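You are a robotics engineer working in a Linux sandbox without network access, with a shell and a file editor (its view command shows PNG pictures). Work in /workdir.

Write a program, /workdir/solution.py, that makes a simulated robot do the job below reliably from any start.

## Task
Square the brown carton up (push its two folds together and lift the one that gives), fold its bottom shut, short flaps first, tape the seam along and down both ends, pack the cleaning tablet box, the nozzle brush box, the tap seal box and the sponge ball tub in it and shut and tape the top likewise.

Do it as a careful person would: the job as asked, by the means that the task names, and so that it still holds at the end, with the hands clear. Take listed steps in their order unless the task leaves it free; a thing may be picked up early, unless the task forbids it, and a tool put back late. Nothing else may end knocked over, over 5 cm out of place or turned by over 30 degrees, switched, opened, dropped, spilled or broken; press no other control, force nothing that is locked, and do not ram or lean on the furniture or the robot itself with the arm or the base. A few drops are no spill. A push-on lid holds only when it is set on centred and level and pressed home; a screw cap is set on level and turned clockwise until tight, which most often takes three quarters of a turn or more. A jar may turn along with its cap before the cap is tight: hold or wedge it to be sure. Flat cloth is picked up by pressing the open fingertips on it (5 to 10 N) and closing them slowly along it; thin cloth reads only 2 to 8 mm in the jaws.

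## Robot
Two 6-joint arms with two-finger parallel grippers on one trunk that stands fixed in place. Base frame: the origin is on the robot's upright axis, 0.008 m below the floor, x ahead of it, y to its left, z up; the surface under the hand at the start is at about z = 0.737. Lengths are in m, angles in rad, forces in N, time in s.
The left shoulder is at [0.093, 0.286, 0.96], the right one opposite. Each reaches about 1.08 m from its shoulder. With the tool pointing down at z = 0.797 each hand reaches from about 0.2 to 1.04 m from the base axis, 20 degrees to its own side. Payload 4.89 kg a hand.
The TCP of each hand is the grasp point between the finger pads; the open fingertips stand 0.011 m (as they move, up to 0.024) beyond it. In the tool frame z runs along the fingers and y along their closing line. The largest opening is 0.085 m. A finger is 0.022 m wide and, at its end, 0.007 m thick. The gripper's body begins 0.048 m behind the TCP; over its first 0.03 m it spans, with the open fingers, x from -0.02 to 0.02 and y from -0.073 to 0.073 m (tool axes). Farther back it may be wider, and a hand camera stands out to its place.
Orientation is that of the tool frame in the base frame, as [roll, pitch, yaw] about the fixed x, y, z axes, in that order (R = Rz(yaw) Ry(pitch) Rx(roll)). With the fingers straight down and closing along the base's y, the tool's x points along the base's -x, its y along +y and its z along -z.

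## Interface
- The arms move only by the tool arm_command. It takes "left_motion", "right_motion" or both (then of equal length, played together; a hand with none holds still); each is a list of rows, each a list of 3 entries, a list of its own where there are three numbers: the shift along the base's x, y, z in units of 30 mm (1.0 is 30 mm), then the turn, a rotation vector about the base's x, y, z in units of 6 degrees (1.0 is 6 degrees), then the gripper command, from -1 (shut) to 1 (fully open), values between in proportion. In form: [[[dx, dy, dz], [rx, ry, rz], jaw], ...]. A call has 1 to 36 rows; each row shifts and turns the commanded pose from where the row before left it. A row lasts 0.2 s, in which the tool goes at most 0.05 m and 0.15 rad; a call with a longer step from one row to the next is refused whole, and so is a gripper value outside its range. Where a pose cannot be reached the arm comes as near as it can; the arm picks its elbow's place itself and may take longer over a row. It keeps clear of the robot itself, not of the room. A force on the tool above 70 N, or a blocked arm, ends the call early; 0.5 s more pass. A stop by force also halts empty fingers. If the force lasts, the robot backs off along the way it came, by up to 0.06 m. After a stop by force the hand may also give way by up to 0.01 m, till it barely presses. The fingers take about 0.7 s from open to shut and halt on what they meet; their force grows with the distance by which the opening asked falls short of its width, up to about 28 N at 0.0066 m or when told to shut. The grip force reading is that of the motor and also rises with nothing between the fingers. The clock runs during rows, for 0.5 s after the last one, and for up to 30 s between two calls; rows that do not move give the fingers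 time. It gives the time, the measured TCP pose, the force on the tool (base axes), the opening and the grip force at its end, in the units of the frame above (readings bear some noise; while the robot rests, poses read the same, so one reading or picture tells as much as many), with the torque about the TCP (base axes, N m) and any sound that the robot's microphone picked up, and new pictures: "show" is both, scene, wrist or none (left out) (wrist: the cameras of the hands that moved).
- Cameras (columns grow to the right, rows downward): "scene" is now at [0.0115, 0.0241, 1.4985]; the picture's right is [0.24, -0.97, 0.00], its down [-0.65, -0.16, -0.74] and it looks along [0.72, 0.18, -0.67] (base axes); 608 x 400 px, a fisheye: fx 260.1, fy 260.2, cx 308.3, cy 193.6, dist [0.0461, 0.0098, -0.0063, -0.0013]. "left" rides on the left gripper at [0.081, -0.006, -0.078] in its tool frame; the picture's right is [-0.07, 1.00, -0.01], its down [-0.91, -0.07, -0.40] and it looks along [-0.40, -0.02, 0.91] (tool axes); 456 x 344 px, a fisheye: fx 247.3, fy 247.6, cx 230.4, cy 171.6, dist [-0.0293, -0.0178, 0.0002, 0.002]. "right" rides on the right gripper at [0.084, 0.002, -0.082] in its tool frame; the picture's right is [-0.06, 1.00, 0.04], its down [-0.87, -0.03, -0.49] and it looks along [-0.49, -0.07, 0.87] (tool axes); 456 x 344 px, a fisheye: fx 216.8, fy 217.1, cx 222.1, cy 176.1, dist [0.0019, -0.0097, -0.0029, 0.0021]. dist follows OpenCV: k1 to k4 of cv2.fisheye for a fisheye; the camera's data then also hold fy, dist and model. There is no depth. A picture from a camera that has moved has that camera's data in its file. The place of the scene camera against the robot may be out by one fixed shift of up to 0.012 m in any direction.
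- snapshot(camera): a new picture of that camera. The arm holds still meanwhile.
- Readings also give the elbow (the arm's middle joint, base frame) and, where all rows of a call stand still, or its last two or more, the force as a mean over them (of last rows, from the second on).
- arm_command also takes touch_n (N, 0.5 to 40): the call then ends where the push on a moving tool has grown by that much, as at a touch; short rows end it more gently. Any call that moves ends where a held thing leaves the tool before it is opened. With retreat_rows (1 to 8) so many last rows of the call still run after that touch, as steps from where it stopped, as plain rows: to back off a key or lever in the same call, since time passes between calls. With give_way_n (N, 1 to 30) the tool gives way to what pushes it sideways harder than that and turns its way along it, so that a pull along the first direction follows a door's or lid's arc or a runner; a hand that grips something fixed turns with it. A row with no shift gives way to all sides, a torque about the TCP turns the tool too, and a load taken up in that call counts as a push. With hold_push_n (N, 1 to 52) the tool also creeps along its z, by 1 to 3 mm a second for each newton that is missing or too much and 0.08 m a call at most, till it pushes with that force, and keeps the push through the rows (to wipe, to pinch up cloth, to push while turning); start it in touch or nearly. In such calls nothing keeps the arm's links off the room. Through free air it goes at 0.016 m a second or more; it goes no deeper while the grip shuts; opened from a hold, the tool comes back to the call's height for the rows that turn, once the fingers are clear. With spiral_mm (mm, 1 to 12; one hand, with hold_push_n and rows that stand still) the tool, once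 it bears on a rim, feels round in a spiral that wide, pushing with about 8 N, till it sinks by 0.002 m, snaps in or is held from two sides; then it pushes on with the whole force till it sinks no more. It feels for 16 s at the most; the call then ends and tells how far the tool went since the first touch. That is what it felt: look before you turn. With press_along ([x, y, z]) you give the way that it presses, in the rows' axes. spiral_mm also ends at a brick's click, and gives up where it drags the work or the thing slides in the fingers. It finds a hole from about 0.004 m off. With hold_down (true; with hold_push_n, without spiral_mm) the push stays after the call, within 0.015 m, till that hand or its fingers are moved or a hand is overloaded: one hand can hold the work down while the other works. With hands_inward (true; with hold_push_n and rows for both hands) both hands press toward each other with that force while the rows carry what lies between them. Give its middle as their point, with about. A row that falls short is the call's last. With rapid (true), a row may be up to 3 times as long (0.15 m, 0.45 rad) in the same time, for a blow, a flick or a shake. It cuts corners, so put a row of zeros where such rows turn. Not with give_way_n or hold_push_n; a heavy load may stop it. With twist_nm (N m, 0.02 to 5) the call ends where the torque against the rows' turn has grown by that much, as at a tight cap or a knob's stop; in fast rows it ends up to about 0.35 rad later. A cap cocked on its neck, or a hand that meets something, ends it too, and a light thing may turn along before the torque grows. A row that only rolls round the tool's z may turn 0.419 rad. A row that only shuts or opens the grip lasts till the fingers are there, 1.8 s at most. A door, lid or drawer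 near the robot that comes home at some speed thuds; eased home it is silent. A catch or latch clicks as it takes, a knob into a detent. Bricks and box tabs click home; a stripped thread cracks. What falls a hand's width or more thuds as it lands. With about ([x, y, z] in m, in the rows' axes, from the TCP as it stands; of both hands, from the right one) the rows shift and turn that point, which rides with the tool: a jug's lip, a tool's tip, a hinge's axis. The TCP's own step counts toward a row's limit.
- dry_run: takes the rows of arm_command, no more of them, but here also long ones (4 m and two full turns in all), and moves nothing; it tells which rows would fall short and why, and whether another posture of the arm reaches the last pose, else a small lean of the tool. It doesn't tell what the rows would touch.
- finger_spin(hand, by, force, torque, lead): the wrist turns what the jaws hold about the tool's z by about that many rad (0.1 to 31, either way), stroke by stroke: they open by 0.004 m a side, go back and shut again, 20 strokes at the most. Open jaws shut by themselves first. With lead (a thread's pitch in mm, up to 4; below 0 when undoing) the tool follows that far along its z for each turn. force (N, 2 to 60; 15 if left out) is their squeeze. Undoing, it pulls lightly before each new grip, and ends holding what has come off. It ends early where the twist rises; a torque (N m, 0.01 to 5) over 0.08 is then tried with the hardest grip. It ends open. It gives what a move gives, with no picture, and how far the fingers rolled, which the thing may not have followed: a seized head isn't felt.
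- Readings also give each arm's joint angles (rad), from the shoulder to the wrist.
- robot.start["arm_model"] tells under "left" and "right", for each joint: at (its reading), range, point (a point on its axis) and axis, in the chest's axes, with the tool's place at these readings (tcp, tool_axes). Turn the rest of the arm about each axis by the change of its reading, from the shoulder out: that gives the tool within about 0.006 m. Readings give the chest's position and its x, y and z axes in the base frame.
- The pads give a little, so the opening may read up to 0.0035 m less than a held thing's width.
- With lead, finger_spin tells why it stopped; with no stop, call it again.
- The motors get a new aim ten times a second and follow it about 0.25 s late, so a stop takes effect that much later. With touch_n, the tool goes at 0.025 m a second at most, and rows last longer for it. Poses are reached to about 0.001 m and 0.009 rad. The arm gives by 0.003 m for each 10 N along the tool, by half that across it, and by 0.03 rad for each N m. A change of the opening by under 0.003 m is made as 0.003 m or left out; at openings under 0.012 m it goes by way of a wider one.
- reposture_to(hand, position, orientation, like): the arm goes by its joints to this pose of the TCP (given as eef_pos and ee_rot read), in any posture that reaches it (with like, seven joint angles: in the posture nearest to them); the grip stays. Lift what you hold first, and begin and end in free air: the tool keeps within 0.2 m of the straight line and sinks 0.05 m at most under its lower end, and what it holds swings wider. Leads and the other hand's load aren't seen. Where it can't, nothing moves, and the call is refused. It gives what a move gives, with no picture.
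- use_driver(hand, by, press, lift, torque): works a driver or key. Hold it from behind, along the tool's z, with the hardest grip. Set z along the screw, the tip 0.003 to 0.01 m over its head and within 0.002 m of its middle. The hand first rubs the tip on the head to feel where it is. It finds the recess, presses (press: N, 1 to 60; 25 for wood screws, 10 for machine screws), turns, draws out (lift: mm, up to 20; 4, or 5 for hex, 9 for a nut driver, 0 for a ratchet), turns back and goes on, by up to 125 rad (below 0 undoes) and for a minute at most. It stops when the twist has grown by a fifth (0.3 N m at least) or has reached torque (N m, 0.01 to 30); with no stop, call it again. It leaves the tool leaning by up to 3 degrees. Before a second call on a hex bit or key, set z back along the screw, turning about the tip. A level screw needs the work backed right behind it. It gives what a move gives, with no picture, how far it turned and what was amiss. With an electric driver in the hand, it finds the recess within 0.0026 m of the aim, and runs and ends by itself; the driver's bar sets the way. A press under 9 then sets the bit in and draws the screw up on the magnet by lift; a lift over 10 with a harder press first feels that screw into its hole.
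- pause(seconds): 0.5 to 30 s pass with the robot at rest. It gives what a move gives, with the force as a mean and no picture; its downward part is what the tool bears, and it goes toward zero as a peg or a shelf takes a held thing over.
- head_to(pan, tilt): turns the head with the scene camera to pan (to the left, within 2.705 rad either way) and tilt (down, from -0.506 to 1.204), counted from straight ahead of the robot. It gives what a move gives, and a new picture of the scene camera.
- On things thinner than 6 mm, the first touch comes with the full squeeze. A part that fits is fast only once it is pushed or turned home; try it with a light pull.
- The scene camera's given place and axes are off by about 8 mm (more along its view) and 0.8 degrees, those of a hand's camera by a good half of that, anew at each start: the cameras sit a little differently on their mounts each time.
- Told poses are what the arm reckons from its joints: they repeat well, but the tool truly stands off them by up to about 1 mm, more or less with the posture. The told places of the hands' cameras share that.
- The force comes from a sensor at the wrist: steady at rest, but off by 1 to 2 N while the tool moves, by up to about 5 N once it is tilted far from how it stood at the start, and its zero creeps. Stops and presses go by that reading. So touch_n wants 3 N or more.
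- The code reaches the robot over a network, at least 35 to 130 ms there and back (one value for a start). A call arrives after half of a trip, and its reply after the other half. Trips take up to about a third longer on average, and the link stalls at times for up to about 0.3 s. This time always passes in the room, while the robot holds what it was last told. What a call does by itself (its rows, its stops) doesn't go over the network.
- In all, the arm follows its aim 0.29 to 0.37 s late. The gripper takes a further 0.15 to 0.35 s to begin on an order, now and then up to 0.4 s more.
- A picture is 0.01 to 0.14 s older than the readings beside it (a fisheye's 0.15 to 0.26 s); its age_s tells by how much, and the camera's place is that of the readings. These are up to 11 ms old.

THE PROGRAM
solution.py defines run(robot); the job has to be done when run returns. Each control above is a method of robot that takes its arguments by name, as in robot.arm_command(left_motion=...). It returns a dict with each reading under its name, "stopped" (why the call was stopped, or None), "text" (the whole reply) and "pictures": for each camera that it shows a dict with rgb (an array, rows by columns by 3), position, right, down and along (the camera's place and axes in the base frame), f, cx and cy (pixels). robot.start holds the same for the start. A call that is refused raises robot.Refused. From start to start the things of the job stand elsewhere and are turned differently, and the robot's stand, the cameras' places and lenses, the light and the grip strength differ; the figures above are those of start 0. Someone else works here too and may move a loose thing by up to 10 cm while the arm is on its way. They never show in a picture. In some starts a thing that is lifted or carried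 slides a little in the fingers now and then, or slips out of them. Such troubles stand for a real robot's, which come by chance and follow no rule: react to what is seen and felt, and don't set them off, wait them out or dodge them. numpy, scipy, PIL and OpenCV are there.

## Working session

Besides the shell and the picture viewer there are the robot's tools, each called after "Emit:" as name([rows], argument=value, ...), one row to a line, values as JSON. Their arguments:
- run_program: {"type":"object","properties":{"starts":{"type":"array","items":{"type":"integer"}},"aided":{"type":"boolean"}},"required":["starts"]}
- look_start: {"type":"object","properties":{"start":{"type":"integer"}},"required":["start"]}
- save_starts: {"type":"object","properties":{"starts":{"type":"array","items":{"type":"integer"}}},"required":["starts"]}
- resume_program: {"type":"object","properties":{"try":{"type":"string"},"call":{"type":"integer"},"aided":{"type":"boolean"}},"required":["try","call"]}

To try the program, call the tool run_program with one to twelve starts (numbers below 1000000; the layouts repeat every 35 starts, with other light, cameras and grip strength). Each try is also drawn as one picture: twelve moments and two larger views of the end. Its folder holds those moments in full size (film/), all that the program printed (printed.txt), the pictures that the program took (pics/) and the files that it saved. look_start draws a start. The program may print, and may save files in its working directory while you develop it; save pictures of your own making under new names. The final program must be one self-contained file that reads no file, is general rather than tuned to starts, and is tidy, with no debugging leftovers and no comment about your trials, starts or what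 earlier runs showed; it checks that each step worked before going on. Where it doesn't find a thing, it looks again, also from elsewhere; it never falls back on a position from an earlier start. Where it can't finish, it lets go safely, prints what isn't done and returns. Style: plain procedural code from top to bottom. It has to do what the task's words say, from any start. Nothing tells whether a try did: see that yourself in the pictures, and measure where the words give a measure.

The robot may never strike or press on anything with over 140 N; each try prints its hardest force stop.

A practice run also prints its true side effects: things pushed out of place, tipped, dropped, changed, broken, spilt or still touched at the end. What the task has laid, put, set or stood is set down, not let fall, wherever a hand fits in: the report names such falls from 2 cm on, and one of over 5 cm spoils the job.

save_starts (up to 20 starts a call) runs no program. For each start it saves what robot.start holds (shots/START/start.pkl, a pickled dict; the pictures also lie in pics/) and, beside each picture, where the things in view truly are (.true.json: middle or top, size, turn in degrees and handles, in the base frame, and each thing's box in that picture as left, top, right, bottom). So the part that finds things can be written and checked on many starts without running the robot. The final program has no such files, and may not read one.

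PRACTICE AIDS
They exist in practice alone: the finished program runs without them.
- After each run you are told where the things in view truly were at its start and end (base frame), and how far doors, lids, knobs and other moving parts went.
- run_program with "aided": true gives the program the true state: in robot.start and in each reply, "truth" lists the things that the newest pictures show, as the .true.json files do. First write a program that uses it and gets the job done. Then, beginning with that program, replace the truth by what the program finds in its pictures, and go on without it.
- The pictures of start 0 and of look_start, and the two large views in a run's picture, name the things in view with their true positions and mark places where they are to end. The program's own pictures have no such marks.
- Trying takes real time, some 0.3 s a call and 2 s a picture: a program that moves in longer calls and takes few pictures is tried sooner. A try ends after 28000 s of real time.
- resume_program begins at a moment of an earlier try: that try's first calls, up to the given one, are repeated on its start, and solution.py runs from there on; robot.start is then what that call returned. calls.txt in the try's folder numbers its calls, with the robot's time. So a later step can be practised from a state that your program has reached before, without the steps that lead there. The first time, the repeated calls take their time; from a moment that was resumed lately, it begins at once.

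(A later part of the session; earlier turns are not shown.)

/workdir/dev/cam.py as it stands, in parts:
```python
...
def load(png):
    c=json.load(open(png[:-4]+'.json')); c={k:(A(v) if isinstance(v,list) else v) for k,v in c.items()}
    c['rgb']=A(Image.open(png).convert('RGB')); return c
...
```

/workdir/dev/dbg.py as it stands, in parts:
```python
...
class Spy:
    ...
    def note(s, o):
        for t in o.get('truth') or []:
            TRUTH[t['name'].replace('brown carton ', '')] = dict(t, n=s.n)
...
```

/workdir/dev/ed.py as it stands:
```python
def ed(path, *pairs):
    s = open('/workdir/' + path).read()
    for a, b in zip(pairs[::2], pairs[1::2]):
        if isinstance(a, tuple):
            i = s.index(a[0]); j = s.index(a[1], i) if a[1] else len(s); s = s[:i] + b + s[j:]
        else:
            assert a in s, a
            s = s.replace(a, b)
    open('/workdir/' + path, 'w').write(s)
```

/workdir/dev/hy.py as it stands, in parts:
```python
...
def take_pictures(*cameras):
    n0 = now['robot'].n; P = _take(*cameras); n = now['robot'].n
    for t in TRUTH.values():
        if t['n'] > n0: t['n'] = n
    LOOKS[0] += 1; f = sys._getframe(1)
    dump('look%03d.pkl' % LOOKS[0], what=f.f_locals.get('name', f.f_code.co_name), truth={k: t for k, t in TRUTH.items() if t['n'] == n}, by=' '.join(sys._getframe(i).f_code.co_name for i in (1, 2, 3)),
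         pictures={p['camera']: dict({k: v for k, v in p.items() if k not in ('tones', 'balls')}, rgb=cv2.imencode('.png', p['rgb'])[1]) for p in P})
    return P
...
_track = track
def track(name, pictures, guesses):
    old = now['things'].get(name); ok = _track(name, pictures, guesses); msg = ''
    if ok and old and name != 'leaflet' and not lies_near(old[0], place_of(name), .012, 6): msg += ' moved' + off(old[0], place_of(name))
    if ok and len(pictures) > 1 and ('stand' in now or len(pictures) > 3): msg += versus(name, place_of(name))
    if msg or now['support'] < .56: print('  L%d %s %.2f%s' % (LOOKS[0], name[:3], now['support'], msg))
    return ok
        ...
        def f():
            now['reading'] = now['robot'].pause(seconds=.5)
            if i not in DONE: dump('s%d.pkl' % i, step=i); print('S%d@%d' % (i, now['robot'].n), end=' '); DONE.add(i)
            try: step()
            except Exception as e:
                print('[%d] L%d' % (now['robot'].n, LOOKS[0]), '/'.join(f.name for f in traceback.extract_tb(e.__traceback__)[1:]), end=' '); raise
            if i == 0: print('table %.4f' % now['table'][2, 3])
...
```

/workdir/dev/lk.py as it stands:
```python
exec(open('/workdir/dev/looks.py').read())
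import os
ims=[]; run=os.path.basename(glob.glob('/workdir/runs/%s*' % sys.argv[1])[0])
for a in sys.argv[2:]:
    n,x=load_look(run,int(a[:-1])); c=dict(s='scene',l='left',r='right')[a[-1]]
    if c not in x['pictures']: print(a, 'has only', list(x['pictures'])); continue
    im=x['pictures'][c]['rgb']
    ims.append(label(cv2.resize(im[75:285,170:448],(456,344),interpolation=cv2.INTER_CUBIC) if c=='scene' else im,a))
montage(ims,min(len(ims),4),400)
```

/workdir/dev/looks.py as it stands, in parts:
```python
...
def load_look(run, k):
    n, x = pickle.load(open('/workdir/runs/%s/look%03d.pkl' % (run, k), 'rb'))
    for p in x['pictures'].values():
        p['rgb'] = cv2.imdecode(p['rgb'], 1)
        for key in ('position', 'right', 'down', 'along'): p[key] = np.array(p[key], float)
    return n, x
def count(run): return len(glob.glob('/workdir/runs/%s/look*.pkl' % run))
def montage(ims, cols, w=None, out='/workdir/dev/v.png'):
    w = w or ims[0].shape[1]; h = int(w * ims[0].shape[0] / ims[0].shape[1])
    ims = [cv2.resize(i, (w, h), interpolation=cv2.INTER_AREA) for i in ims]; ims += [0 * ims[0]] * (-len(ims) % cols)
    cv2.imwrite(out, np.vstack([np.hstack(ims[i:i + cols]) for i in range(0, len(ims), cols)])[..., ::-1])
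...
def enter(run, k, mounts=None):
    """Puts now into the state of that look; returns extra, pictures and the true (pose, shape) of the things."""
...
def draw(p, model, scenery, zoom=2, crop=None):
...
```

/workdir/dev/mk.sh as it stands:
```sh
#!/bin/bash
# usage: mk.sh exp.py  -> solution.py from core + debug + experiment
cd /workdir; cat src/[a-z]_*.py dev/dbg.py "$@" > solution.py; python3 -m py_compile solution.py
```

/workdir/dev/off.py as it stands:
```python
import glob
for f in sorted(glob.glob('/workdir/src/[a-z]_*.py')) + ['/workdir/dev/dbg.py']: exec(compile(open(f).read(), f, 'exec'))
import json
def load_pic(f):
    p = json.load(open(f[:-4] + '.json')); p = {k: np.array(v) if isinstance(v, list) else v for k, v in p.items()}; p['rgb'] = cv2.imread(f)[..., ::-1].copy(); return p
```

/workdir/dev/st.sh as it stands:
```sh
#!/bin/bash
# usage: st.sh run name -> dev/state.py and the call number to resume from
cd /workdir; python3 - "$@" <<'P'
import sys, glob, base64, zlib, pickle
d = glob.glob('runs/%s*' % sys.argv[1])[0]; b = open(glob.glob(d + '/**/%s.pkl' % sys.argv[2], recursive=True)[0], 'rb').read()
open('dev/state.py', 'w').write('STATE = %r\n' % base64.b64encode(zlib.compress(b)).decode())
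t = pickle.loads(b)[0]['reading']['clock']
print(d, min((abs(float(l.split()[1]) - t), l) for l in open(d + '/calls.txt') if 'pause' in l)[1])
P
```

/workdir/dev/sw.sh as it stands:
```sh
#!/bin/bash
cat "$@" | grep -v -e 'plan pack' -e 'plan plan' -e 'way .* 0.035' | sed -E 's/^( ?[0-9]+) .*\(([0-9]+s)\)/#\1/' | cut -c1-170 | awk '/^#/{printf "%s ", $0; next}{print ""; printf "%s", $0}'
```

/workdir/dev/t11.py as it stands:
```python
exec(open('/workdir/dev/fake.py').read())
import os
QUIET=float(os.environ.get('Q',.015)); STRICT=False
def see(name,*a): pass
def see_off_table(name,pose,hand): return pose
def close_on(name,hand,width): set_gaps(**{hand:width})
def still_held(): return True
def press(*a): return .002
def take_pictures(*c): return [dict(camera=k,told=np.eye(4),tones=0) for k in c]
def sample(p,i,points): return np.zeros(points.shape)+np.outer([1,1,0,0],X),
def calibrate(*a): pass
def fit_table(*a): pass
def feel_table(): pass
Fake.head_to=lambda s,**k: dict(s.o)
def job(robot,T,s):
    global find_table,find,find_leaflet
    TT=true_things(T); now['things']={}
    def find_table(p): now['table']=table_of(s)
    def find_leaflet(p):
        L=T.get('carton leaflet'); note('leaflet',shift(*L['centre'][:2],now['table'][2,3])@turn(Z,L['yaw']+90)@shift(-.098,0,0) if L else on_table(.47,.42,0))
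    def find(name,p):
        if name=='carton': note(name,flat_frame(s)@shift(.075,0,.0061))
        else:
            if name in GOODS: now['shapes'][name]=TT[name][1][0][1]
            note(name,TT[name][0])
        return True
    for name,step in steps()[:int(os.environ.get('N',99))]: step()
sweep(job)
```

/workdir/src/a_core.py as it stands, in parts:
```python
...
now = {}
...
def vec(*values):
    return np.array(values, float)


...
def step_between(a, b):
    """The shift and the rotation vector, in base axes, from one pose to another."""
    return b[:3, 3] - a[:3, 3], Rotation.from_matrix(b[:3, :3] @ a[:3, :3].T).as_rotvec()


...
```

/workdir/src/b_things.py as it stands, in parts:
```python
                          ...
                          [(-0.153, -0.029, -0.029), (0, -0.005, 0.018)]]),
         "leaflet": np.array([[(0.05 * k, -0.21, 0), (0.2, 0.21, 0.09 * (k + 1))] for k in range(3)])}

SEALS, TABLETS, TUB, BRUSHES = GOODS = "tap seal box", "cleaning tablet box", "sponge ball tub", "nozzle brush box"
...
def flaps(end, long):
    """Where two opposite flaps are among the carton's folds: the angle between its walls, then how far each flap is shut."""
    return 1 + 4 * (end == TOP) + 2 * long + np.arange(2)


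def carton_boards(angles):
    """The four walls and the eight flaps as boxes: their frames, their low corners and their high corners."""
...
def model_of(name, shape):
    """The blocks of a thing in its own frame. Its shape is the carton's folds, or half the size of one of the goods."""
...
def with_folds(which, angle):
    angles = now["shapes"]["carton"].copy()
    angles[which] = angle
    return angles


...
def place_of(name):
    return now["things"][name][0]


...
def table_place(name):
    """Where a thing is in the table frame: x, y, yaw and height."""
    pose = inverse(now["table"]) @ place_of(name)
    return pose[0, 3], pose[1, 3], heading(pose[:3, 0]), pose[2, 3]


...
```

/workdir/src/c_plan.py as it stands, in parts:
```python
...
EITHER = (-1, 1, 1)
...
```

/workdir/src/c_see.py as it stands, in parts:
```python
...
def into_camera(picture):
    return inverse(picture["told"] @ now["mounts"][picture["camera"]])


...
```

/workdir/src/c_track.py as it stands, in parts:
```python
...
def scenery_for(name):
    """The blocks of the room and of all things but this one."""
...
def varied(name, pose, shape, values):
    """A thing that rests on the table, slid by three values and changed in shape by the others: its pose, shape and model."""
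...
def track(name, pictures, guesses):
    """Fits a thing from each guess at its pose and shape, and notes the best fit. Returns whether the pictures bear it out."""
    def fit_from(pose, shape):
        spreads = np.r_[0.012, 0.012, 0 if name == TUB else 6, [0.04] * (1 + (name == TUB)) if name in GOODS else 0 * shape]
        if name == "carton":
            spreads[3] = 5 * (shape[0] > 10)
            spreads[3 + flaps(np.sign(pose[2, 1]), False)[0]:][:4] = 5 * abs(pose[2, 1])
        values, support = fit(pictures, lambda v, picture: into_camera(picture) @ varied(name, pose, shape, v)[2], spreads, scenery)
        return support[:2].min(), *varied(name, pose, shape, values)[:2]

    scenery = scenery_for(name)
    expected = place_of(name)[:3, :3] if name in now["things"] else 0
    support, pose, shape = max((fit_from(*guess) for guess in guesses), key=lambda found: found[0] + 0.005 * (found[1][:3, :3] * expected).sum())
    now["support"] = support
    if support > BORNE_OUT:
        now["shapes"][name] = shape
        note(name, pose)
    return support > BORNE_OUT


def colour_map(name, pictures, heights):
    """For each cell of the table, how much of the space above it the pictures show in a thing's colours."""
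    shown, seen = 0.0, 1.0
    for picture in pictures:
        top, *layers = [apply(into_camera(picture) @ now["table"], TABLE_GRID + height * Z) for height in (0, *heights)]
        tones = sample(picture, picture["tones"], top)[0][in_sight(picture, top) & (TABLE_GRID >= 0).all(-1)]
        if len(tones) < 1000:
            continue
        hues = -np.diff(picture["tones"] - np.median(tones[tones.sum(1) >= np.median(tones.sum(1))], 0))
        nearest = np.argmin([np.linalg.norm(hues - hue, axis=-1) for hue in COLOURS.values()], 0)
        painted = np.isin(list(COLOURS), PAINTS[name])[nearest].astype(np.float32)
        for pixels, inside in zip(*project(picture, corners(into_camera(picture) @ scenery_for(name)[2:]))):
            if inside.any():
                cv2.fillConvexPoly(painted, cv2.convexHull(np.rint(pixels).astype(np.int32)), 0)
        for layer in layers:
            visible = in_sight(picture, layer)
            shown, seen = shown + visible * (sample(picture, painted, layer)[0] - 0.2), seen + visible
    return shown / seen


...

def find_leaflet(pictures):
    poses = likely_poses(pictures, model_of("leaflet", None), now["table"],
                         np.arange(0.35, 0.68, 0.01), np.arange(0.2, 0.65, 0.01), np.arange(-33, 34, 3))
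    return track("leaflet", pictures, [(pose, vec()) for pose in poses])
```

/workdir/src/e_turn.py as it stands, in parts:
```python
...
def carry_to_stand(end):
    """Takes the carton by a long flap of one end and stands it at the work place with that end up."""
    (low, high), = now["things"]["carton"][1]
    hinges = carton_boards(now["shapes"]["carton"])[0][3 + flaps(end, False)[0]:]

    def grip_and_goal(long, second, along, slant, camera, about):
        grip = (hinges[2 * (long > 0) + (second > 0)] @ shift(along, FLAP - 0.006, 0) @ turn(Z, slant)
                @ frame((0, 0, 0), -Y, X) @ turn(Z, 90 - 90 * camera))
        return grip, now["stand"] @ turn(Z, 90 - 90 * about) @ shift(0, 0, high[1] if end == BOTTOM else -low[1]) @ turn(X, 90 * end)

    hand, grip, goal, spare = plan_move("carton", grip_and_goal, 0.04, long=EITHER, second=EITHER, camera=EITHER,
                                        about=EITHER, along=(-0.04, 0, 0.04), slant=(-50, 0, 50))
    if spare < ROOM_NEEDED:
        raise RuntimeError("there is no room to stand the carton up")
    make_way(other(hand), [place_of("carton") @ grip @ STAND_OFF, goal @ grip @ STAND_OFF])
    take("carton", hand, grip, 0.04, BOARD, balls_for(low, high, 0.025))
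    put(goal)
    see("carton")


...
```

```bash
cd /workdir && export OMP_NUM_THREADS=1 OPENBLAS_NUM_THREADS=1 && rm -rf dev/bak && cp -r src dev/bak && python3 - <<'E'
import sys; sys.path.insert(0,'dev')
from ed import ed
ed('src/e_turn.py',
'''    hinges = carton_boards(now["shapes"]["carton"])[0][3 + flaps(end, False)[0]:]

    def grip_and_goal(long, second, along, slant, camera, about):
        grip = (hinges[2 * (long > 0) + (second > 0)] @''','''    hinges = carton_boards(now["shapes"]["carton"])[0][3 + flaps(end, True)]

    def grip_and_goal(second, along, slant, camera, about):
        grip = (hinges[1 * (second > 0)] @''',
'0.04, long=EITHER, second=EITHER','0.04, second=EITHER')
E
cat dev/fake.py; (Q=.025 N=8 python3 dev/t11.py 22 19 12 2>&1 | cut -c1-200 | grep -v model:)
```

```text
exec(open('/workdir/dev/off.py').read())
import sys, io, contextlib, traceback; sys.path.insert(0,'/workdir/dev'); from lay import truth
from multiprocessing import Pool
class Fake:
    Refused = RuntimeError
    def __init__(s, n):
        s.start = pickle.load(open('/workdir/shots/%d/start.pkl' % n, 'rb')); s.o = {k: v for k, v in s.start.items() if k != 'pictures'}; s.o.update(text='', stopped=None); s.rows = 0
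        s.P = {}
        for h in HANDS: s.P[h] = shift(s.o[h + '_eef_pos']); s.P[h][:3, :3] = Rotation.from_euler('xyz', s.o[h + '_ee_rot']).as_matrix()
    def put(s, h, like=None):
        q0 = np.delete(like if like is not None else s.o[h + '_joint angles'], 2)
        q = solve_joints(h, s.P[h][None])[0][0]
        if np.abs(q - q0).max() > .8: print('  JUMP', h, q - q0)
        s.o.update({h + '_eef_pos': s.P[h][:3, 3].tolist(), h + '_ee_rot': Rotation.from_matrix(s.P[h][:3, :3]).as_euler('xyz').tolist(), h + '_joint angles': np.insert(q, 2, 0).tolist()})
    def arm_command(s, **k):
        for h in HANDS:
            for d, r, j in k.get(h + '_motion', []):
                s.P[h] = stepped(s.P[h], vec(*d) * .03, np.radians(vec(*r) * 6)); s.put(h); s.o[h + '_gripper_width'] = (j + 1) / 2 * OPEN
        s.rows += len(k.get('left_motion') or k.get('right_motion'))
        return dict(s.o)
    def reposture_to(s, hand, position, orientation, like):
        s.P[hand] = shift(position); s.P[hand][:3, :3] = Rotation.from_euler('xyz', orientation).as_matrix(); s.put(hand, like); return dict(s.o)
    def pause(s, **k): return dict(s.o)
def fake(s):
    robot = setup(Fake(s), s); T = truth(s); now['things'] = true_things(T); LOG.clear(); return robot, T
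def _job(s):
    buf = io.StringIO(); t = time.time()
    with contextlib.redirect_stdout(buf):
        try: JOB(*fake(s), s)
        except RuntimeError as e: print('  FAIL', e, [f.name + ':%d' % f.lineno for f in traceback.extract_tb(e.__traceback__)][1:])
    return '%2d %s (%.0fs)\n' % (s, ' '.join('%d' % (1000 * min(m, .04)) for w, m in LOG), time.time() - t) + buf.getvalue()
def sweep(job):
    global JOB; JOB = job
    with Pool(2) as P:
        for r in P.imap(_job, [int(a) for a in sys.argv[1:]] or range(35)): print(r, end='', flush=True)
22 40 40 32 40 39 40 40 40 40 20 11 37 40 -16 40 40 40 40 40 16 40 40 33 40 20 40 40 40 40 40 38 40 21 37 40 (26s)
  plan lay_out_work  0.021@11/37 x=0.11 y=0.30 yaw=-144 ahead=-0.04 ahead=-23 ahead=-1 aside=-0.02 aside=15 aside=37 aside=82 | 1l.room=0.021@7 3l.room=0.021@7 3l.reach=0.024@7
  plan lay_out_work  0.011@3/4 x=0.11 y=0.08 yaw=-20 | 0l.room=0.011@1
  plan plan  -0.016@1/14 twist=1 camer=-1 sway=17 | 0r.things=-0.016@1
  plan carry_to_stand  0.017@1/6 side=1 secon=1 camer=-1 about=1 along=0.04 slant=-50 | 3r.joints=0.017@1
  plan draw_tape  0.021@10/18 ahead=-0.05 ahead=-18 ahead=-2 aside=0.01 aside=-2 aside=31 aside=89 | 1l.room=0.021@7 1l.reach=0.024@7
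  plan clamp_and_move  0.022@10/12 lrock=-53 llean=21 lcame=-1 rrock=-60 rlean=20 rcame=1 | 0r.joints=0.022@10
19 40 40 32 40 32 40 33 40 40 31 27 21 24 40 40 40 40 40 37 40 40 40 33 40 25 40 40 36 40 39 18 37 40 (28s)
  plan slide_gun  0.022@1/9 side=-1 camer=-1 tilt=7 | 0l.room=0.022@1
  plan plan  0.025@1/14 twist=-1 camer=1 sway=30 | 0l.room=0.028@11 0r.room=0.025@1
  plan clamp_and_move  0.018@11/12 lrock=-31 llean=25 lcame=1 rrock=-60 rlean=20 rcame=1 | 0r.room=0.018@11
12 39 40 33 40 32 40 33 40 40 40 40 40 40 40 40 40 40 30 40 40 40 33 40 40 40 39 39 40 40 40 39 37 (26s)
```

```bash
cd /workdir && export OMP_NUM_THREADS=1 OPENBLAS_NUM_THREADS=1 && cat > dev/v4.py <<'E'
exec(open('/workdir/dev/looks.py').read())
import os
run=os.path.basename(glob.glob('/workdir/runs/%s*' % sys.argv[1])[0]); P=[]
for k in range(3, 30):
    x, ps, T = enter(run, k)
    if 'survey' in x['by'] and (ps[0]['camera'] != 'scene' or 'clear' in x['by']): P += ps
    if "gun's place" in now: break
n, x = pickle.load(open('/workdir/runs/%s/s1.pkl' % run, 'rb')); now.update(n)
BORNE_OUT = 0
for sub in (P[-1:], P):
    find_leaflet(sub); print(len(sub), now['support'], np.round(table_place('leaflet'), 3))
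montage([draw(p, place_of('leaflet') @ model_of('leaflet', None), scenery_for('leaflet'), crop=400) for p in P], 4)
E
python3 dev/v4.py 079
```

```text
1 0.39740811589670266 [ 0.445  0.449 -2.454  0.001]
7 0.39180813235704903 [ 0.452  0.448 -2.617  0.001]/workdir/dev/dbg.py:88: RuntimeWarning: Mean of empty slice.
  K = np.eye(4); K[:3, :3] = Rotation.align_vectors(b - b.mean(0), a - a.mean(0))[0].as_matrix(); K[:3, 3] = b.mean(0) - K[:3, :3] @ a.mean(0)
numpy/_core/_methods.py:144: RuntimeWarning: invalid value encountered in scalar divide
  ret = ret.dtype.type(ret / rcount)
```

View /workdir/dev/v.png

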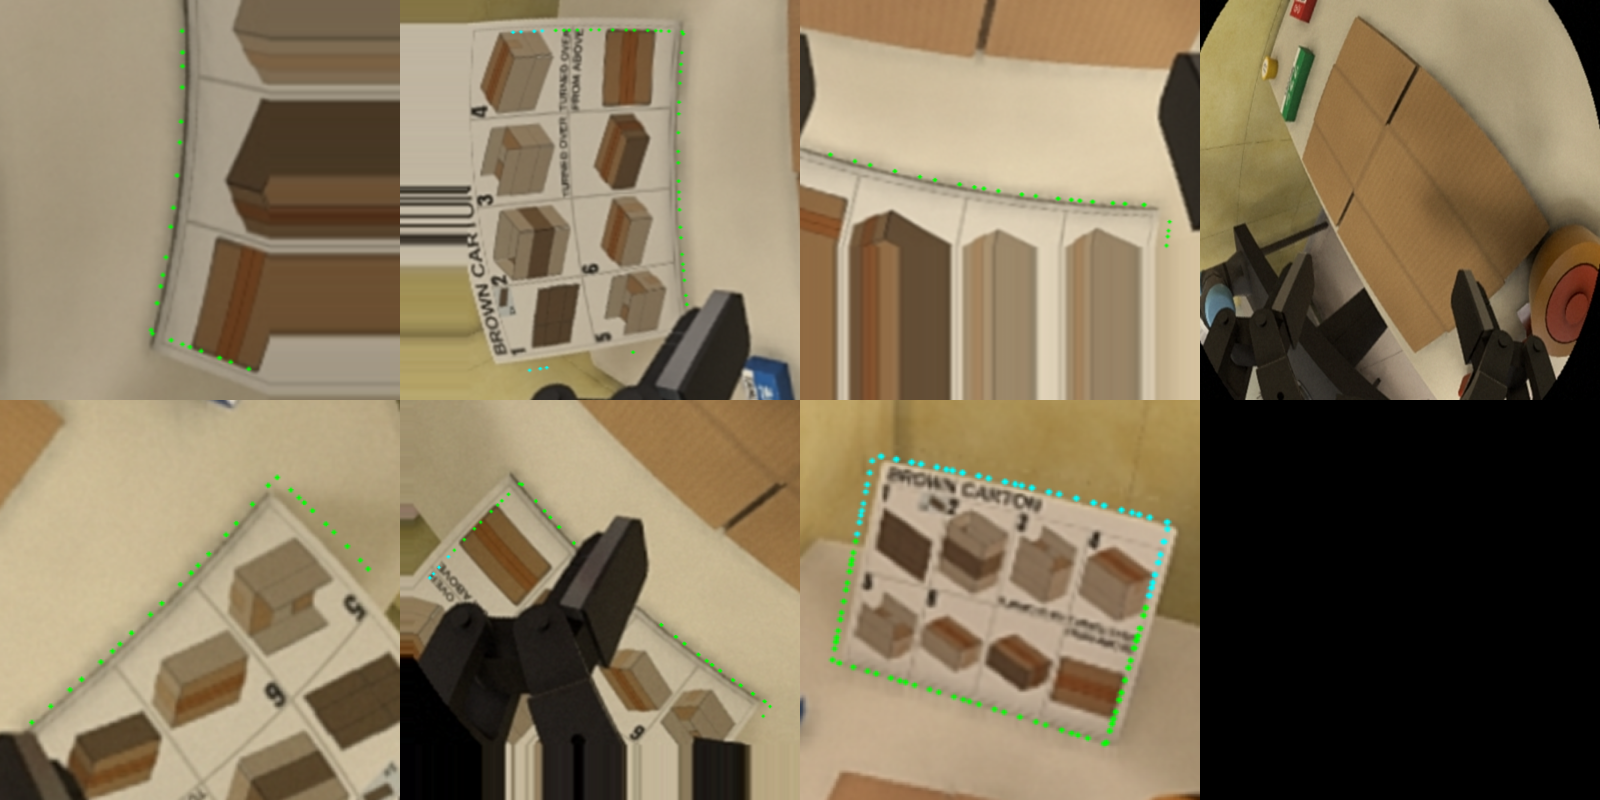

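```bash
cd /workdir && export OMP_NUM_THREADS=1 OPENBLAS_NUM_THREADS=1 && python3 - <<'E'
import sys; sys.path.insert(0,'dev')
from ed import ed
ed('src/c_track.py',
'def track(name, pictures, guesses):','def track(name, pictures, guesses, needed=BORNE_OUT):',
'''    if support > BORNE_OUT:
        now["shapes"]''','''    if support > needed:
        now["shapes"]''',
'    return support > BORNE_OUT','    return support > needed',
'''    return track("leaflet", pictures, [(pose, vec()) for pose in poses])''','''    track("leaflet", pictures, [(pose, vec()) for pose in poses], BORNE_OUT / 2)''',
'def find_leaflet(pictures):\n','def find_leaflet(pictures):\n    """The leaflet is as light as the table, so a faint outline has to do."""\n')
ed('src/b_things.py','(0.05 * k, -0.21, 0), (0.2, 0.21,','(0.05 * k, -0.22, 0), (0.2, 0.22,')
ed('dev/hy.py','def track(name, pictures, guesses):','def track(name, pictures, *a):','_track(name, pictures, guesses)','_track(name, pictures, *a)')
E
dev/st.sh 079 s4 && dev/mk.sh dev/hy.py dev/state.py; (Q=.02 N=8 nohup python3 dev/t11.py > /tmp/sw4.txt 2>&1 &)
```

```text
runs/079_start22 112 264.0 s pause
```

Emit:
resume_program(try="079_start22", call=112, aided=true)

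```text
start 22: the program ran to its end; ended at 512 s after 102 calls; force stops 0; side effects: none; picture: runs/080_start22/film.png
truly, at the start (base frame, m): brown carton middle [0.558, -0.098, 0.73], turned -117.0 degrees; cleaning tablet box middle [0.842, 0.036, 0.745], turned 64.0 degrees; brown carton inside top [0.518, -0.078, 0.807], turned -117.0 degrees; nozzle brush box middle [0.618, 0.096, 0.742], turned 154.0 degrees; tap seal box middle [0.765, 0.122, 0.742], turned 70.0 degrees; sponge ball tub middle [0.654, 0.258, 0.745], turned -111.0 degrees; brown carton back top flap middle [0.569, -0.272, 0.739], turned to 0.0 degrees (shut 90.0, open 0.0); brown carton front top flap middle [0.637, -0.138, 0.73], turned to 0.0 degrees (shut 90.0, open 0.0); brown carton left top flap middle [0.65, -0.105, 0.737], turned to 0.0 degrees (shut 90.0, open 0.0); brown carton back wall middle [0.49, -0.232, 0.739], turned to 178.0 degrees (shut 90.0, open 0.0); brown carton left wall middle [0.574, -0.067, 0.737], turned to 2.0 degrees (shut 90.0, open 0.0); brown carton back bottom flap middle [0.411, -0.192, 0.739], turned to 0.0 degrees (shut 90.0, open 0.0); brown carton front bottom flap middle [0.479, -0.058, 0.73], turned to 0.0 degrees (shut 90.0, open 0.0); brown carton left bottom flap middle [0.498, -0.028, 0.737], turned to 0.0 degrees (shut 90.0, open 0.0); carton leaflet middle [0.908, -0.309, 0.861], turned -123.0 degrees; red tape gun middle [0.48, -0.425, 0.757], turned -30.0 degrees
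truly, at the end (base frame, m): brown carton middle [0.457, -0.272, 0.855], turned 2.0 degrees; cleaning tablet box middle [0.842, 0.036, 0.745], turned 64.0 degrees; brown carton inside top [0.455, -0.195, 0.899], turned 2.0 degrees; nozzle brush box middle [0.618, 0.096, 0.742], turned 154.0 degrees; tap seal box middle [0.765, 0.122, 0.742], turned 70.0 degrees; sponge ball tub middle [0.654, 0.258, 0.745], turned -111.0 degrees; brown carton left bottom flap middle [0.384, -0.199, 0.902], turned to 89.9 degrees (shut 90.0, open 0.0); brown carton right bottom flap middle [0.532, -0.191, 0.901], turned to 90.9 degrees (shut 90.0, open 0.0); brown carton front bottom flap middle [0.457, -0.272, 0.944], turned to -0.3 degrees (shut 90.0, open 0.0); brown carton back bottom flap middle [0.458, -0.118, 0.944], turned to -0.1 degrees (shut 90.0, open 0.0); brown carton right wall middle [0.57, -0.191, 0.855], turned to 87.6 degrees (shut 90.0, open 0.0); brown carton left wall middle [0.346, -0.198, 0.855], turned to 87.6 degrees (shut 90.0, open 0.0); brown carton back wall middle [0.458, -0.118, 0.855], turned to 92.4 degrees (shut 90.0, open 0.0); brown carton right top flap middle [0.57, -0.191, 0.77], turned to -0.0 degrees (shut 90.0, open 0.0); brown carton left top flap middle [0.346, -0.198, 0.77], turned to -0.0 degrees (shut 90.0, open 0.0); brown carton back top flap middle [0.458, -0.118, 0.766], turned to 0.1 degrees (shut 90.0, open 0.0)
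truly, parts that move: brown carton back top flap turns from 90 (shut) to 0 (open) degrees: 0 at the start, 0 to 0.2 on the way, 0.1 at the end; brown carton front top flap turns from 90 (shut) to 0 (open) degrees: 0 at the start, 0 to 0.4 on the way, 0.4 at the end; brown carton left top flap turns from 90 (shut) to 0 (open) degrees: 0 at the start, 0 to 0 on the way, -0 at the end; brown carton back wall turns from 90 (shut) to 0 (open) degrees: 178 at the start, 45 to 178 on the way, 92.4 at the end; brown carton left wall turns from 90 (shut) to 0 (open) degrees: 2 at the start, 2 to 135 on the way, 87.6 at the end; brown carton back bottom flap turns from 90 (shut) to 0 (open) degrees: 0 at the start, -1.9 to 1.2 on the way, -0.1 at the end; brown carton front bottom flap turns from 90 (shut) to 0 (open) degrees: 0 at the start, -0.3 to 0 on the way, -0.3 at the end; brown carton left bottom flap turns from 90 (shut) to 0 (open) degrees: 0 at the start, 0 to 148 on the way, 89.9 at the end
S4@1   plan carry_to_stand  0.012@0/6 side=-1 secon=1 camer=1 about=-1 along=-0.04 slant=-43 | 1l.room=0.012@0 1l.joints=0.012@0
  [3] model: ['left lim 0.001'] travel 630
  [8] model: ['left lim 0.001'] take 1162
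  L2 car 0.78 ERR(4 -2 0|0)
S5@20   L6 car 0.66 fold41
[49] L6 fold_bottom/fold_pair/check_folds Trouble while folding the bottom: a flap has not stayed folded
  L7 car 0.70 fold43
  L8 car 0.67 fold41
[66] L8 fold_bottom/fold_pair/check_folds Trouble while folding the bottom: a flap has not stayed folded
  L9 car 0.70 fold40
  L10 car 0.68 fold38
[83] L10 fold_bottom/fold_pair/check_folds Trouble while folding the bottom: a flap has not stayed folded
  L11 car 0.69 fold38
  L12 car 0.67 fold37
[100] L12 fold_bottom/fold_pair/check_folds Trouble while folding the bottom: a flap has not stayed folded
Not done: folding the bottom, taping the bottom, turning the carton over, packing the goods, folding the top, taping the top, putting the tape gun back, taking the hands away
```

```bash
cd /workdir && export OMP_NUM_THREADS=1 OPENBLAS_NUM_THREADS=1 && cat >> dev/looks.py <<'E'
import os, warnings; warnings.simplefilter('ignore')
def runname(a): return os.path.basename(sorted(glob.glob('/workdir/runs/%s*' % a))[0])
def enter_cal(run, k):
    return enter(run, k, load_look(run, k)[0]['mounts'])
E
cat > dev/v5.py <<'E'
# overlays: what was noted after the look (top) and the truth (bottom)
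exec(open('/workdir/dev/looks.py').read())
run = runname(sys.argv[1]); k = int(sys.argv[2]); name = sys.argv[3] if len(sys.argv) > 3 else 'carton'
name = next(n for n in ('carton', 'gun', *GOODS) if n.startswith(name))
n1 = load_look(run, min(k + 1, count(run)))[0]; x, ps, T = enter_cal(run, k); rows = []
if name in n1['things']: rows.append((n1['things'][name][0], n1['shapes'][name]))
if name in T: rows.append((T[name][0], T[name][1] if name != 'gun' else vec()))
print(x['by'], [r[1].round(2) for r in rows])
montage([draw(p, P @ model_of(name, s), scenery_for(name), crop=400) for P, s in rows for p in ps], len(ps))
E
python3 dev/v5.py 080 6
```

```text
take_pictures see see [array([87.7 , 48.66, 90.15,  0.04, -0.22,  0.  ,  0.  ,  0.  ,  0.  ]), array([87.6, 89.9, 90.6, -0.3, -0.1, -0. , -0. ,  0.3,  0.2])]
```

View /workdir/dev/v.png

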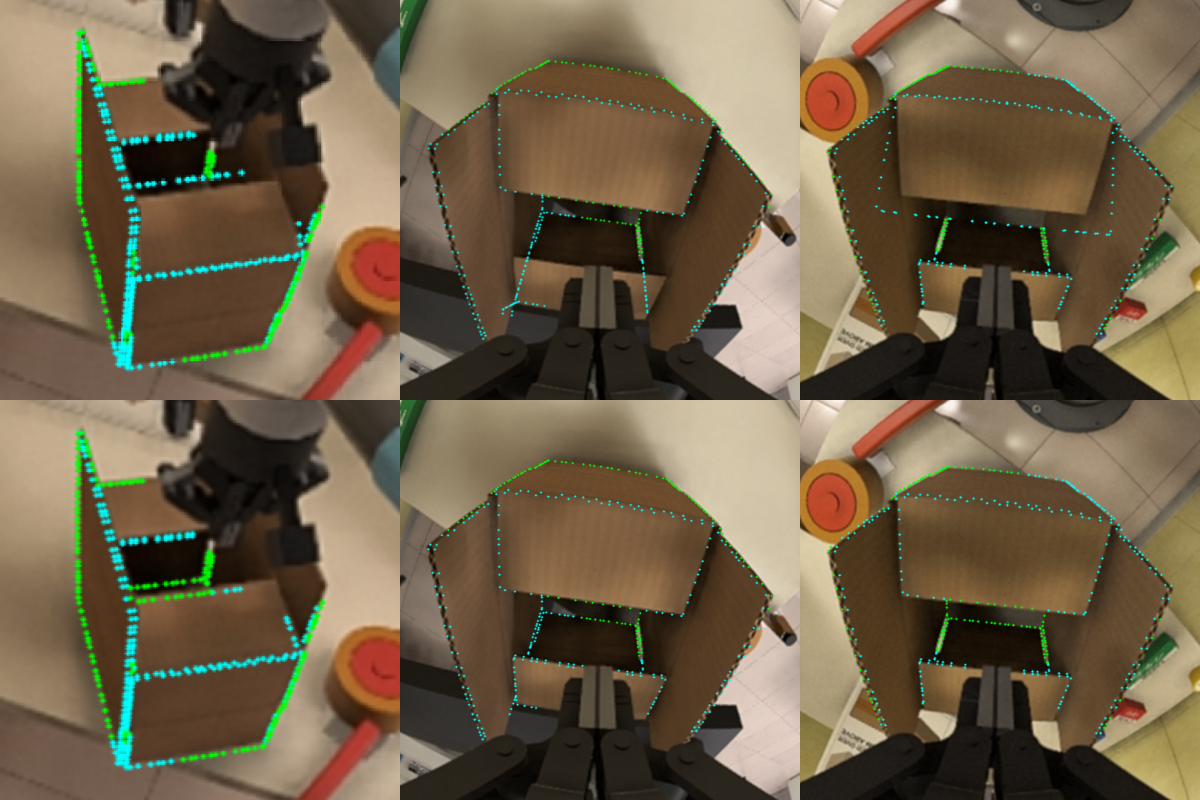

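```bash
cd /workdir && export OMP_NUM_THREADS=1 OPENBLAS_NUM_THREADS=1 && python3 - <<'E'
import sys; sys.path.insert(0,'dev')
from ed import ed
ed('src/c_track.py',
('def track(','def colour_map'),'''def track(name, pictures, guesses, needed=BORNE_OUT):
    """Fits a thing from each guess at its pose and shape, and notes the best fit. Returns whether the pictures bear it out."""
    def fit_from(pose, shape):
        spreads = np.r_[0.012, 0.012, 0 if name == TUB else 6, [0.04] * (1 + (name == TUB)) if name in GOODS else 0 * shape]
        if name == "carton":
            spreads[3] = 5 * (shape[0] > 10)
            spreads[3 + flaps(np.sign(pose[2, 1]), False)[0]:][:4] = 5 * (abs(pose[2, 1]) > 0.5)
        values, support = fit(pictures, lambda v, picture: into_camera(picture) @ varied(name, pose, shape, v)[2], spreads, scenery)
        values[3:] *= support[3:] > 0.6 * BORNE_OUT
        merit = support[spreads > 0].mean() + 0.005 * (pose[:3, :3] * expected).sum()
        return merit, support[:2].min(), *varied(name, pose, shape, values)[:2]

    scenery = scenery_for(name)
    expected = place_of(name)[:3, :3] if name in now["things"] else 0
    _, support, pose, shape = max((fit_from(*guess) for guess in guesses), key=lambda found: found[0])
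    now["support"] = support
    if support > needed:
        now["shapes"][name] = shape
        note(name, pose)
    return support > needed


''')
ed('dev/hy.py',"what=f.f_locals.get('name', f.f_code.co_name),","what=f.f_locals.get('name', f.f_code.co_name), shapes=f.f_locals.get('shapes', ()), pose=f.f_locals.get('pose'),")
E
cat > dev/v6.py <<'E'
# replays the looks of a run with the present tracker
exec(open('/workdir/dev/looks.py').read())
run = runname(sys.argv[1]); _fit = fit; SUP = []
def fit(*a):
    v, s = _fit(*a); SUP.append(s[a[2] > 0]); return v, s
for k in [int(a) for a in sys.argv[2:]] or range(1, count(run) + 1):
    x, ps, T = enter_cal(run, k); name = x['what']
    if 'see see' not in x['by']: continue
    shapes = x.get('shapes', ()); SUP.clear()
    if 'shapes' not in x and k > 1 and name == 'carton':
        b = load_look(run, k - 1)[0]['shapes'][name]; w = np.nonzero(np.abs(b - now['shapes'][name])[1:] > 20)[0] + 1; shapes = [with_folds(i, b[i]) for i in w]
    ok = track(name, ps, [(place_of(name), s) for s in (now['shapes'][name], *shapes)])
    d = step_between(T[name][0], place_of(name))[0] * 1000 if name in T else vec()
    print(k, name[:3], ok, d.round(1), (now['shapes'][name] - T[name][1]).round(0).astype(int) if name == 'carton' and name in T else '', *[(100 * s).astype(int) for s in SUP])
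E
python3 dev/v6.py 080 1 2 3 4 5 6; dev/sw.sh /tmp/sw4.txt | grep -v model:
```

```text
1 car True [ 1.6 -0.7  0.1] [0 0 0 0 0 0 0 0 0] [77 78 76 76]
2 car True [ 3.7 -1.6  0.1] [ 1  3  0  0 -1  0  0  0  0] [80 77 72 80 69 68 84 86]
3 car True [ 1.3 -0.   0.1] [ 0  2 -1  0  0  0  0  0  0] [77 76 72 77 56 67 81 67]
4 car True [ 1.  -0.1  0.1] [ 0  0 -1  0  0  0  0  0  0] [71 74 68 76 59 60 77 71] [62 65 56 68 15 56 78 70] [64 69 61 71 59 21 77 69]
5 car True [ 1.  -0.   0.1] [ 0 -1 -1  0  0  0  0  0  0] [68 74 67 74 56 72 76 68]
6 car True [ 1.1 -0.2  0.1] [0 0 0 0 0 0 0 0 0] [65 72 66 73 42 59 77 65] [66 68 62 71 25 59 77 66] [63 69 61 69 42 59 77 65]
# 0 # 1 # 2 # 3 # 4 # 5 # 6 # 7 # 8 # 9 #10 
  plan carry_to_stand  -0.005@0/6 side=-1 secon=1 camer=1 about=-1 along=0.04 slant=-50 | 1l.room=-0.005@0
  FAIL there is no room to stand the carton up ['job:27', '<lambda>:26', 'stand_up:177', 'carry_to_stand:116']#11 
  plan clamp_and_move  0.018@10/12 lrock=-41 llean=27 lcame=1 rrock=-54 rlean=20 rcame=1 | 0r.joints=0.018@10#19 
  plan clamp_and_move  0.018@11/12 lrock=-31 llean=25 lcame=1 rrock=-60 rlean=20 rcame=1 | 0r.room=0.018@11#20 #21 #22 
  plan lay_out_work  0.011@3/4 x=0.11 y=0.08 yaw=-20 | 0l.room=0.011@1
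  plan carry_to_stand  0.017@1/6 side=1 secon=1 camer=-1 about=1 along=0.04 slant=-50 | 3r.joints=0.017@1
  plan carry_to_stand  0.019@1/6 side=-1 secon=1 camer=1 about=1 along=0.04 slant=-50 | 1l.joints=0.019@1#33 
  plan lay_out_work  0.019@3/4 x=0.25 y=0.07 yaw=16 | 0l.room=0.019@1#34 
  plan carry_to_stand  0.011@0/6 side=1 secon=1 camer=1 about=1 along=0.03 slant=49 | 3r.room=0.015@0 3r.things=0.011@0
  way right 0.018 None 0.0s [ 0.39  0.25  1.88  2.35  1.46 -2.16] [0.96 1.06 1.81 4.44 2.26 1.57] [0.033 0.001] [36 22]
  FAIL the right hand has no free way to where it has to go ['job:27', '<lambda>:26', 'stand_up:177', 'carry_to_stand:118', 'take:68', 'arrive:26', 'travel:221']
```

```bash
cd /workdir && export OMP_NUM_THREADS=1 OPENBLAS_NUM_THREADS=1 && python3 - <<'E'
import sys; sys.path.insert(0,'dev')
from ed import ed
ed('src/c_track.py',
'''        merit = support[spreads > 0].mean() + 0.005 * (pose[:3, :3] * expected).sum()
        return merit,''','''        as_expected = (pose[:3, :3] * expected).sum() / 4 + (shape == now["shapes"][name]).all()
        return support[spreads > 0].mean() + 0.02 * as_expected,''')
E
dev/st.sh 080 s5 && dev/mk.sh dev/hy.py dev/state.py
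```

```text
runs/080_start22 132 308.9 s pause
```

Emit:
resume_program(try="080_start22", call=132, aided=true)

```text
start 22: the program ran to its end; ended at 1512 s after 494 calls; force stops 0; side effects: none; picture: runs/081_start22/film.png
truly, at the start (base frame, m): brown carton middle [0.558, -0.098, 0.73], turned -117.0 degrees; cleaning tablet box middle [0.842, 0.036, 0.745], turned 64.0 degrees; brown carton inside top [0.518, -0.078, 0.807], turned -117.0 degrees; nozzle brush box middle [0.618, 0.096, 0.742], turned 154.0 degrees; tap seal box middle [0.765, 0.122, 0.742], turned 70.0 degrees; sponge ball tub middle [0.654, 0.258, 0.745], turned -111.0 degrees; brown carton back top flap middle [0.569, -0.272, 0.739], turned to 0.0 degrees (shut 90.0, open 0.0); brown carton front top flap middle [0.637, -0.138, 0.73], turned to 0.0 degrees (shut 90.0, open 0.0); brown carton left top flap middle [0.65, -0.105, 0.737], turned to 0.0 degrees (shut 90.0, open 0.0); brown carton back wall middle [0.49, -0.232, 0.739], turned to 178.0 degrees (shut 90.0, open 0.0); brown carton left wall middle [0.574, -0.067, 0.737], turned to 2.0 degrees (shut 90.0, open 0.0); brown carton back bottom flap middle [0.411, -0.192, 0.739], turned to 0.0 degrees (shut 90.0, open 0.0); brown carton front bottom flap middle [0.479, -0.058, 0.73], turned to 0.0 degrees (shut 90.0, open 0.0); brown carton left bottom flap middle [0.498, -0.028, 0.737], turned to 0.0 degrees (shut 90.0, open 0.0); carton leaflet middle [0.908, -0.309, 0.861], turned -123.0 degrees; red tape gun middle [0.48, -0.425, 0.757], turned -30.0 degrees
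truly, at the end (base frame, m): brown carton middle [0.46, -0.122, 0.781], turned 5.0 degrees; cleaning tablet box middle [0.503, -0.196, 0.752], turned -175.0 degrees; nozzle brush box middle [0.498, -0.196, 0.781], turned -175.0 degrees; tap seal box middle [0.402, -0.206, 0.749], turned -174.0 degrees; sponge ball tub middle [0.402, -0.205, 0.779], turned -22.0 degrees; red tape gun middle [0.358, -0.385, 0.757], turned -51.0 degrees; brown carton left wall middle [0.355, -0.208, 0.781], turned to 89.3 degrees (shut 90.0, open 0.0); brown carton front top flap middle [0.462, -0.15, 0.858], turned to 46.1 degrees (shut 90.0, open 0.0); brown carton back top flap middle [0.471, -0.248, 0.857], turned to 46.9 degrees (shut 90.0, open 0.0); brown carton right top flap middle [0.54, -0.193, 0.829], turned to 87.2 degrees (shut 90.0, open 0.0); brown carton left top flap middle [0.393, -0.204, 0.829], turned to 87.2 degrees (shut 90.0, open 0.0); brown carton left bottom flap middle [0.393, -0.204, 0.734], turned to 89.7 degrees (shut 90.0, open 0.0); brown carton back wall middle [0.474, -0.275, 0.781], turned to 90.7 degrees (shut 90.0, open 0.0); brown carton back bottom flap middle [0.471, -0.237, 0.73], turned to 90.0 degrees (shut 90.0, open 0.0); brown carton right bottom flap middle [0.54, -0.193, 0.734], turned to 89.7 degrees (shut 90.0, open 0.0); brown carton front bottom flap middle [0.463, -0.16, 0.73], turned to 90.0 degrees (shut 90.0, open 0.0)
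truly, parts that move: brown carton back top flap turns from 90 (shut) to 0 (open) degrees: 0 at the start, -37.5 to 83.5 on the way, 46.9 at the end; brown carton front top flap turns from 90 (shut) to 0 (open) degrees: 0 at the start, -37.1 to 82.8 on the way, 46.1 at the end; brown carton left top flap turns from 90 (shut) to 0 (open) degrees: 0 at the start, -0.5 to 100.3 on the way, 87.2 at the end; brown carton back wall turns from 90 (shut) to 0 (open) degrees: 178 at the start, 87.9 to 178 on the way, 90.7 at the end; brown carton left wall turns from 90 (shut) to 0 (open) degrees: 2 at the start, 2 to 92.1 on the way, 89.3 at the end; brown carton back bottom flap turns from 90 (shut) to 0 (open) degrees: 0 at the start, -1.9 to 90.3 on the way, 90 at the end; brown carton front bottom flap turns from 90 (shut) to 0 (open) degrees: 0 at the start, -0.5 to 90.3 on the way, 90 at the end; brown carton left bottom flap turns from 90 (shut) to 0 (open) degrees: 0 at the start, 0 to 148.1 on the way, 89.7 at the end
clamp_and_move  0.015@10/12 lrock=-55 llean=22 lcame=1 rrock=-60 rlean=20 rcame=1 | 0r.joints=0.015@10
  L26 car 0.70 ERR(1 -1 7|0)
S8@216   L27 car 0.66 ERR(1 -0 7|0)
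  L28 car 0.61 ERR(0 1 7|0)
  L30 car 0.60 ERR(2 0 7|1)
  L31 off-table tap 0.68 ERR(2 1 3|0)
S9@255   L33 car 0.65 ERR(1 0 7|1)
  L34 off-table cle 0.76 ERR(0 -1 3|1)
S10@276 [289] L35 pack_next/<genexpr>/pack/take/close_on Trouble while packing the goods: the right hand has missed the nozzle brush box
  L36 noz 0.03
  L38 noz 0.56 moved(-45 -64 0|1)
[304] L38 pack_next/<genexpr>/pack/take/arrive/look_again Trouble while packing the goods: the nozzle brush box has moved
  L40 car 0.65 ERR(-0 1 7|0)
S11@330   L43 car 0.62 ERR(1 0 7|1)
  L44 off-table spo 0.78 ERR(1 1 5|0)
S12@351   L45 car 0.59 ERR(-0 1 7|0)
  L46 car 0.51 ERR(0 1 7|0)
  L47 car 0.55 ERR(-2 -1 7|0)
  L48 car 0.56 ERR(0 2 7|0)
S13@385   [392] model: ['left body 0.012'] take 1164
  [393] model: ['left body 0.012'] set_gaps 263
  L50 off-table gun 0.82 ERR(0 -0 -0|91)
  L51 car 0.55 ERR(-2 3 7|1)
  L52 car 0.42
[408] L52 <lambda>/tape_seam/draw_tape/look_again/see/see Trouble while taping the top: the carton has moved
  [410] STOP stopped in row 4 (right hand): the held thing left the tool; the commanded pose is now the measured one
  [415] model: ['left body 0.010'] put 1197
  [416] model: ['left body 0.010'] set_gaps 263
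  [424] model: ['left body 0.012'] take 1164
  [425] model: ['left body 0.012'] set_gaps 263
  L54 off-table gun 0.81 ERR(1 -0 1|159)
  L55 car 0.44
[435] L55 <lambda>/tape_seam/draw_tape/look_again/see/see Trouble while taping the top: the carton has moved
  [440] model: ['left body 0.010'] put 1197
  [441] model: ['left body 0.010'] set_gaps 263
  [449] model: ['left body 0.012'] take 1164
  [450] model: ['left body 0.012'] set_gaps 263
  L57 off-table gun 0.82 ERR(1 -0 -0|102)
  L58 car 0.44
[460] L58 <lambda>/tape_seam/draw_tape/look_again/see/see Trouble while taping the top: the carton has moved
  [466] model: ['left body 0.011'] put 1197
  [467] model: ['left body 0.011'] set_gaps 263
  [475] model: ['left body 0.012'] take 1164
  [476] model: ['left body 0.012'] set_gaps 263
  L60 off-table gun 0.82 ERR(0 -1 -0|93)
  L61 car 0.47
[486] L61 <lambda>/tape_seam/draw_tape/look_again/see/see Trouble while taping the top: the carton has moved
  [492] model: ['left body 0.011'] put 1197
  [493] model: ['left body 0.011'] set_gaps 263
Not done: taping the top, putting the tape gun back, taking the hands away
```

```bash
cd /workdir && export OMP_NUM_THREADS=1 OPENBLAS_NUM_THREADS=1 && head -14 runs/081*/printed.txt | cut -c1-200; python3 dev/lk.py 081 35s 35r 36s 36r 52s 52l 52r 55r; sed -n 408,424p runs/081*/calls.txt | tr '\n' ';'; ls runs/081_start22 | grep -v look; python3 dev/sh.py 081 13 18
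```

```text
S5@1 S6@45   [64] model: ['left body 0.011'] take 1164
  [65] model: ['left body 0.011'] set_gaps 263
  L10 off-table gun 0.78 ERR(1 -0 0|93)
  plan draw_tape  0.014@10/18 ahead=-0.05 ahead=-18 ahead=-0.73 aside=-0.00 aside=-0.81 aside=30 aside=85 | 1l.reach=0.014@7
  [84] ['heard: snap, rip']
  [89] STOP stopped in row 4 (right hand): the held thing left the tool; the commanded pose is now the measured one
  [95] ['heard: snap']
  [101] model: ['left body 0.010'] put 1197
  [102] model: ['left body 0.010'] set_gaps 263
  tape -0.02 -0.0 0.59 rip 10 snap 2
[116] L15 <lambda>/tape_seam/check_tape Trouble while taping the bottom: the tape does not lie along the seam and down both ends
  [126] model: ['left body 0.011'] take 1164
  [127] model: ['left body 0.011'] set_gaps 263
  L17 off-table gun 0.77 ERR(2 0 0|133)
408 998.9 s pause;409 1007.4 s arm_command;410 1008.9 s arm_command;411 1016.9 s arm_command;412 1019.9 s arm_command;413 1020.9 s pause;414 1021.0 s snapshot;415 1021.1 s snapshot;416 1023.2 s arm_command;417 1025.3 s arm_command;418 1026.6 s arm_command;419 1028.0 s arm_command;420 1029.3 s arm_command;421 1030.6 s arm_command;422 1032.3 s arm_command;423 1034.1 s arm_command;424 1035.6 s arm_command;calls.txt
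film
film.png
pics
printed.txt
s10.pkl
s11.pkl
s12.pkl
s13.pkl
s5.pkl
s6.pkl
s7.pkl
s8.pkl
s9.pkl
solution.py
13 check_ta take_pictures check_tape tape_seam           [0.11  0.3   0.126] 35 [89. 90. 90. 90. 90. -0. -0.  0.  0.] r
14 check_ta take_pictures check_tape tape_seam           [0.11  0.3   0.126] 35 [89. 90. 90. 90. 90. -0. -0.  0.  0.] l
15 carton take_pictures see see                        [0.11  0.3   0.126] 35 [89. 90. 90. 90. 90. -0. -0.  0.  0.] slr
16 gun take_pictures see see                        [0.11  0.3   0.126] 34 [89. 90. 90. 90. 90. -0.  0.  1.  0.] sl
17 gun take_pictures see_off_table see_off_table    [0.11  0.3   0.126] 34 [89. 90. 90. 90. 90. -0.  0.  1.  0.] l
18 carton take_pictures see see                        [0.11  0.3   0.126] 35 [89. 90. 90. 90. 90. -0.  0.  0.  0.] slr
```

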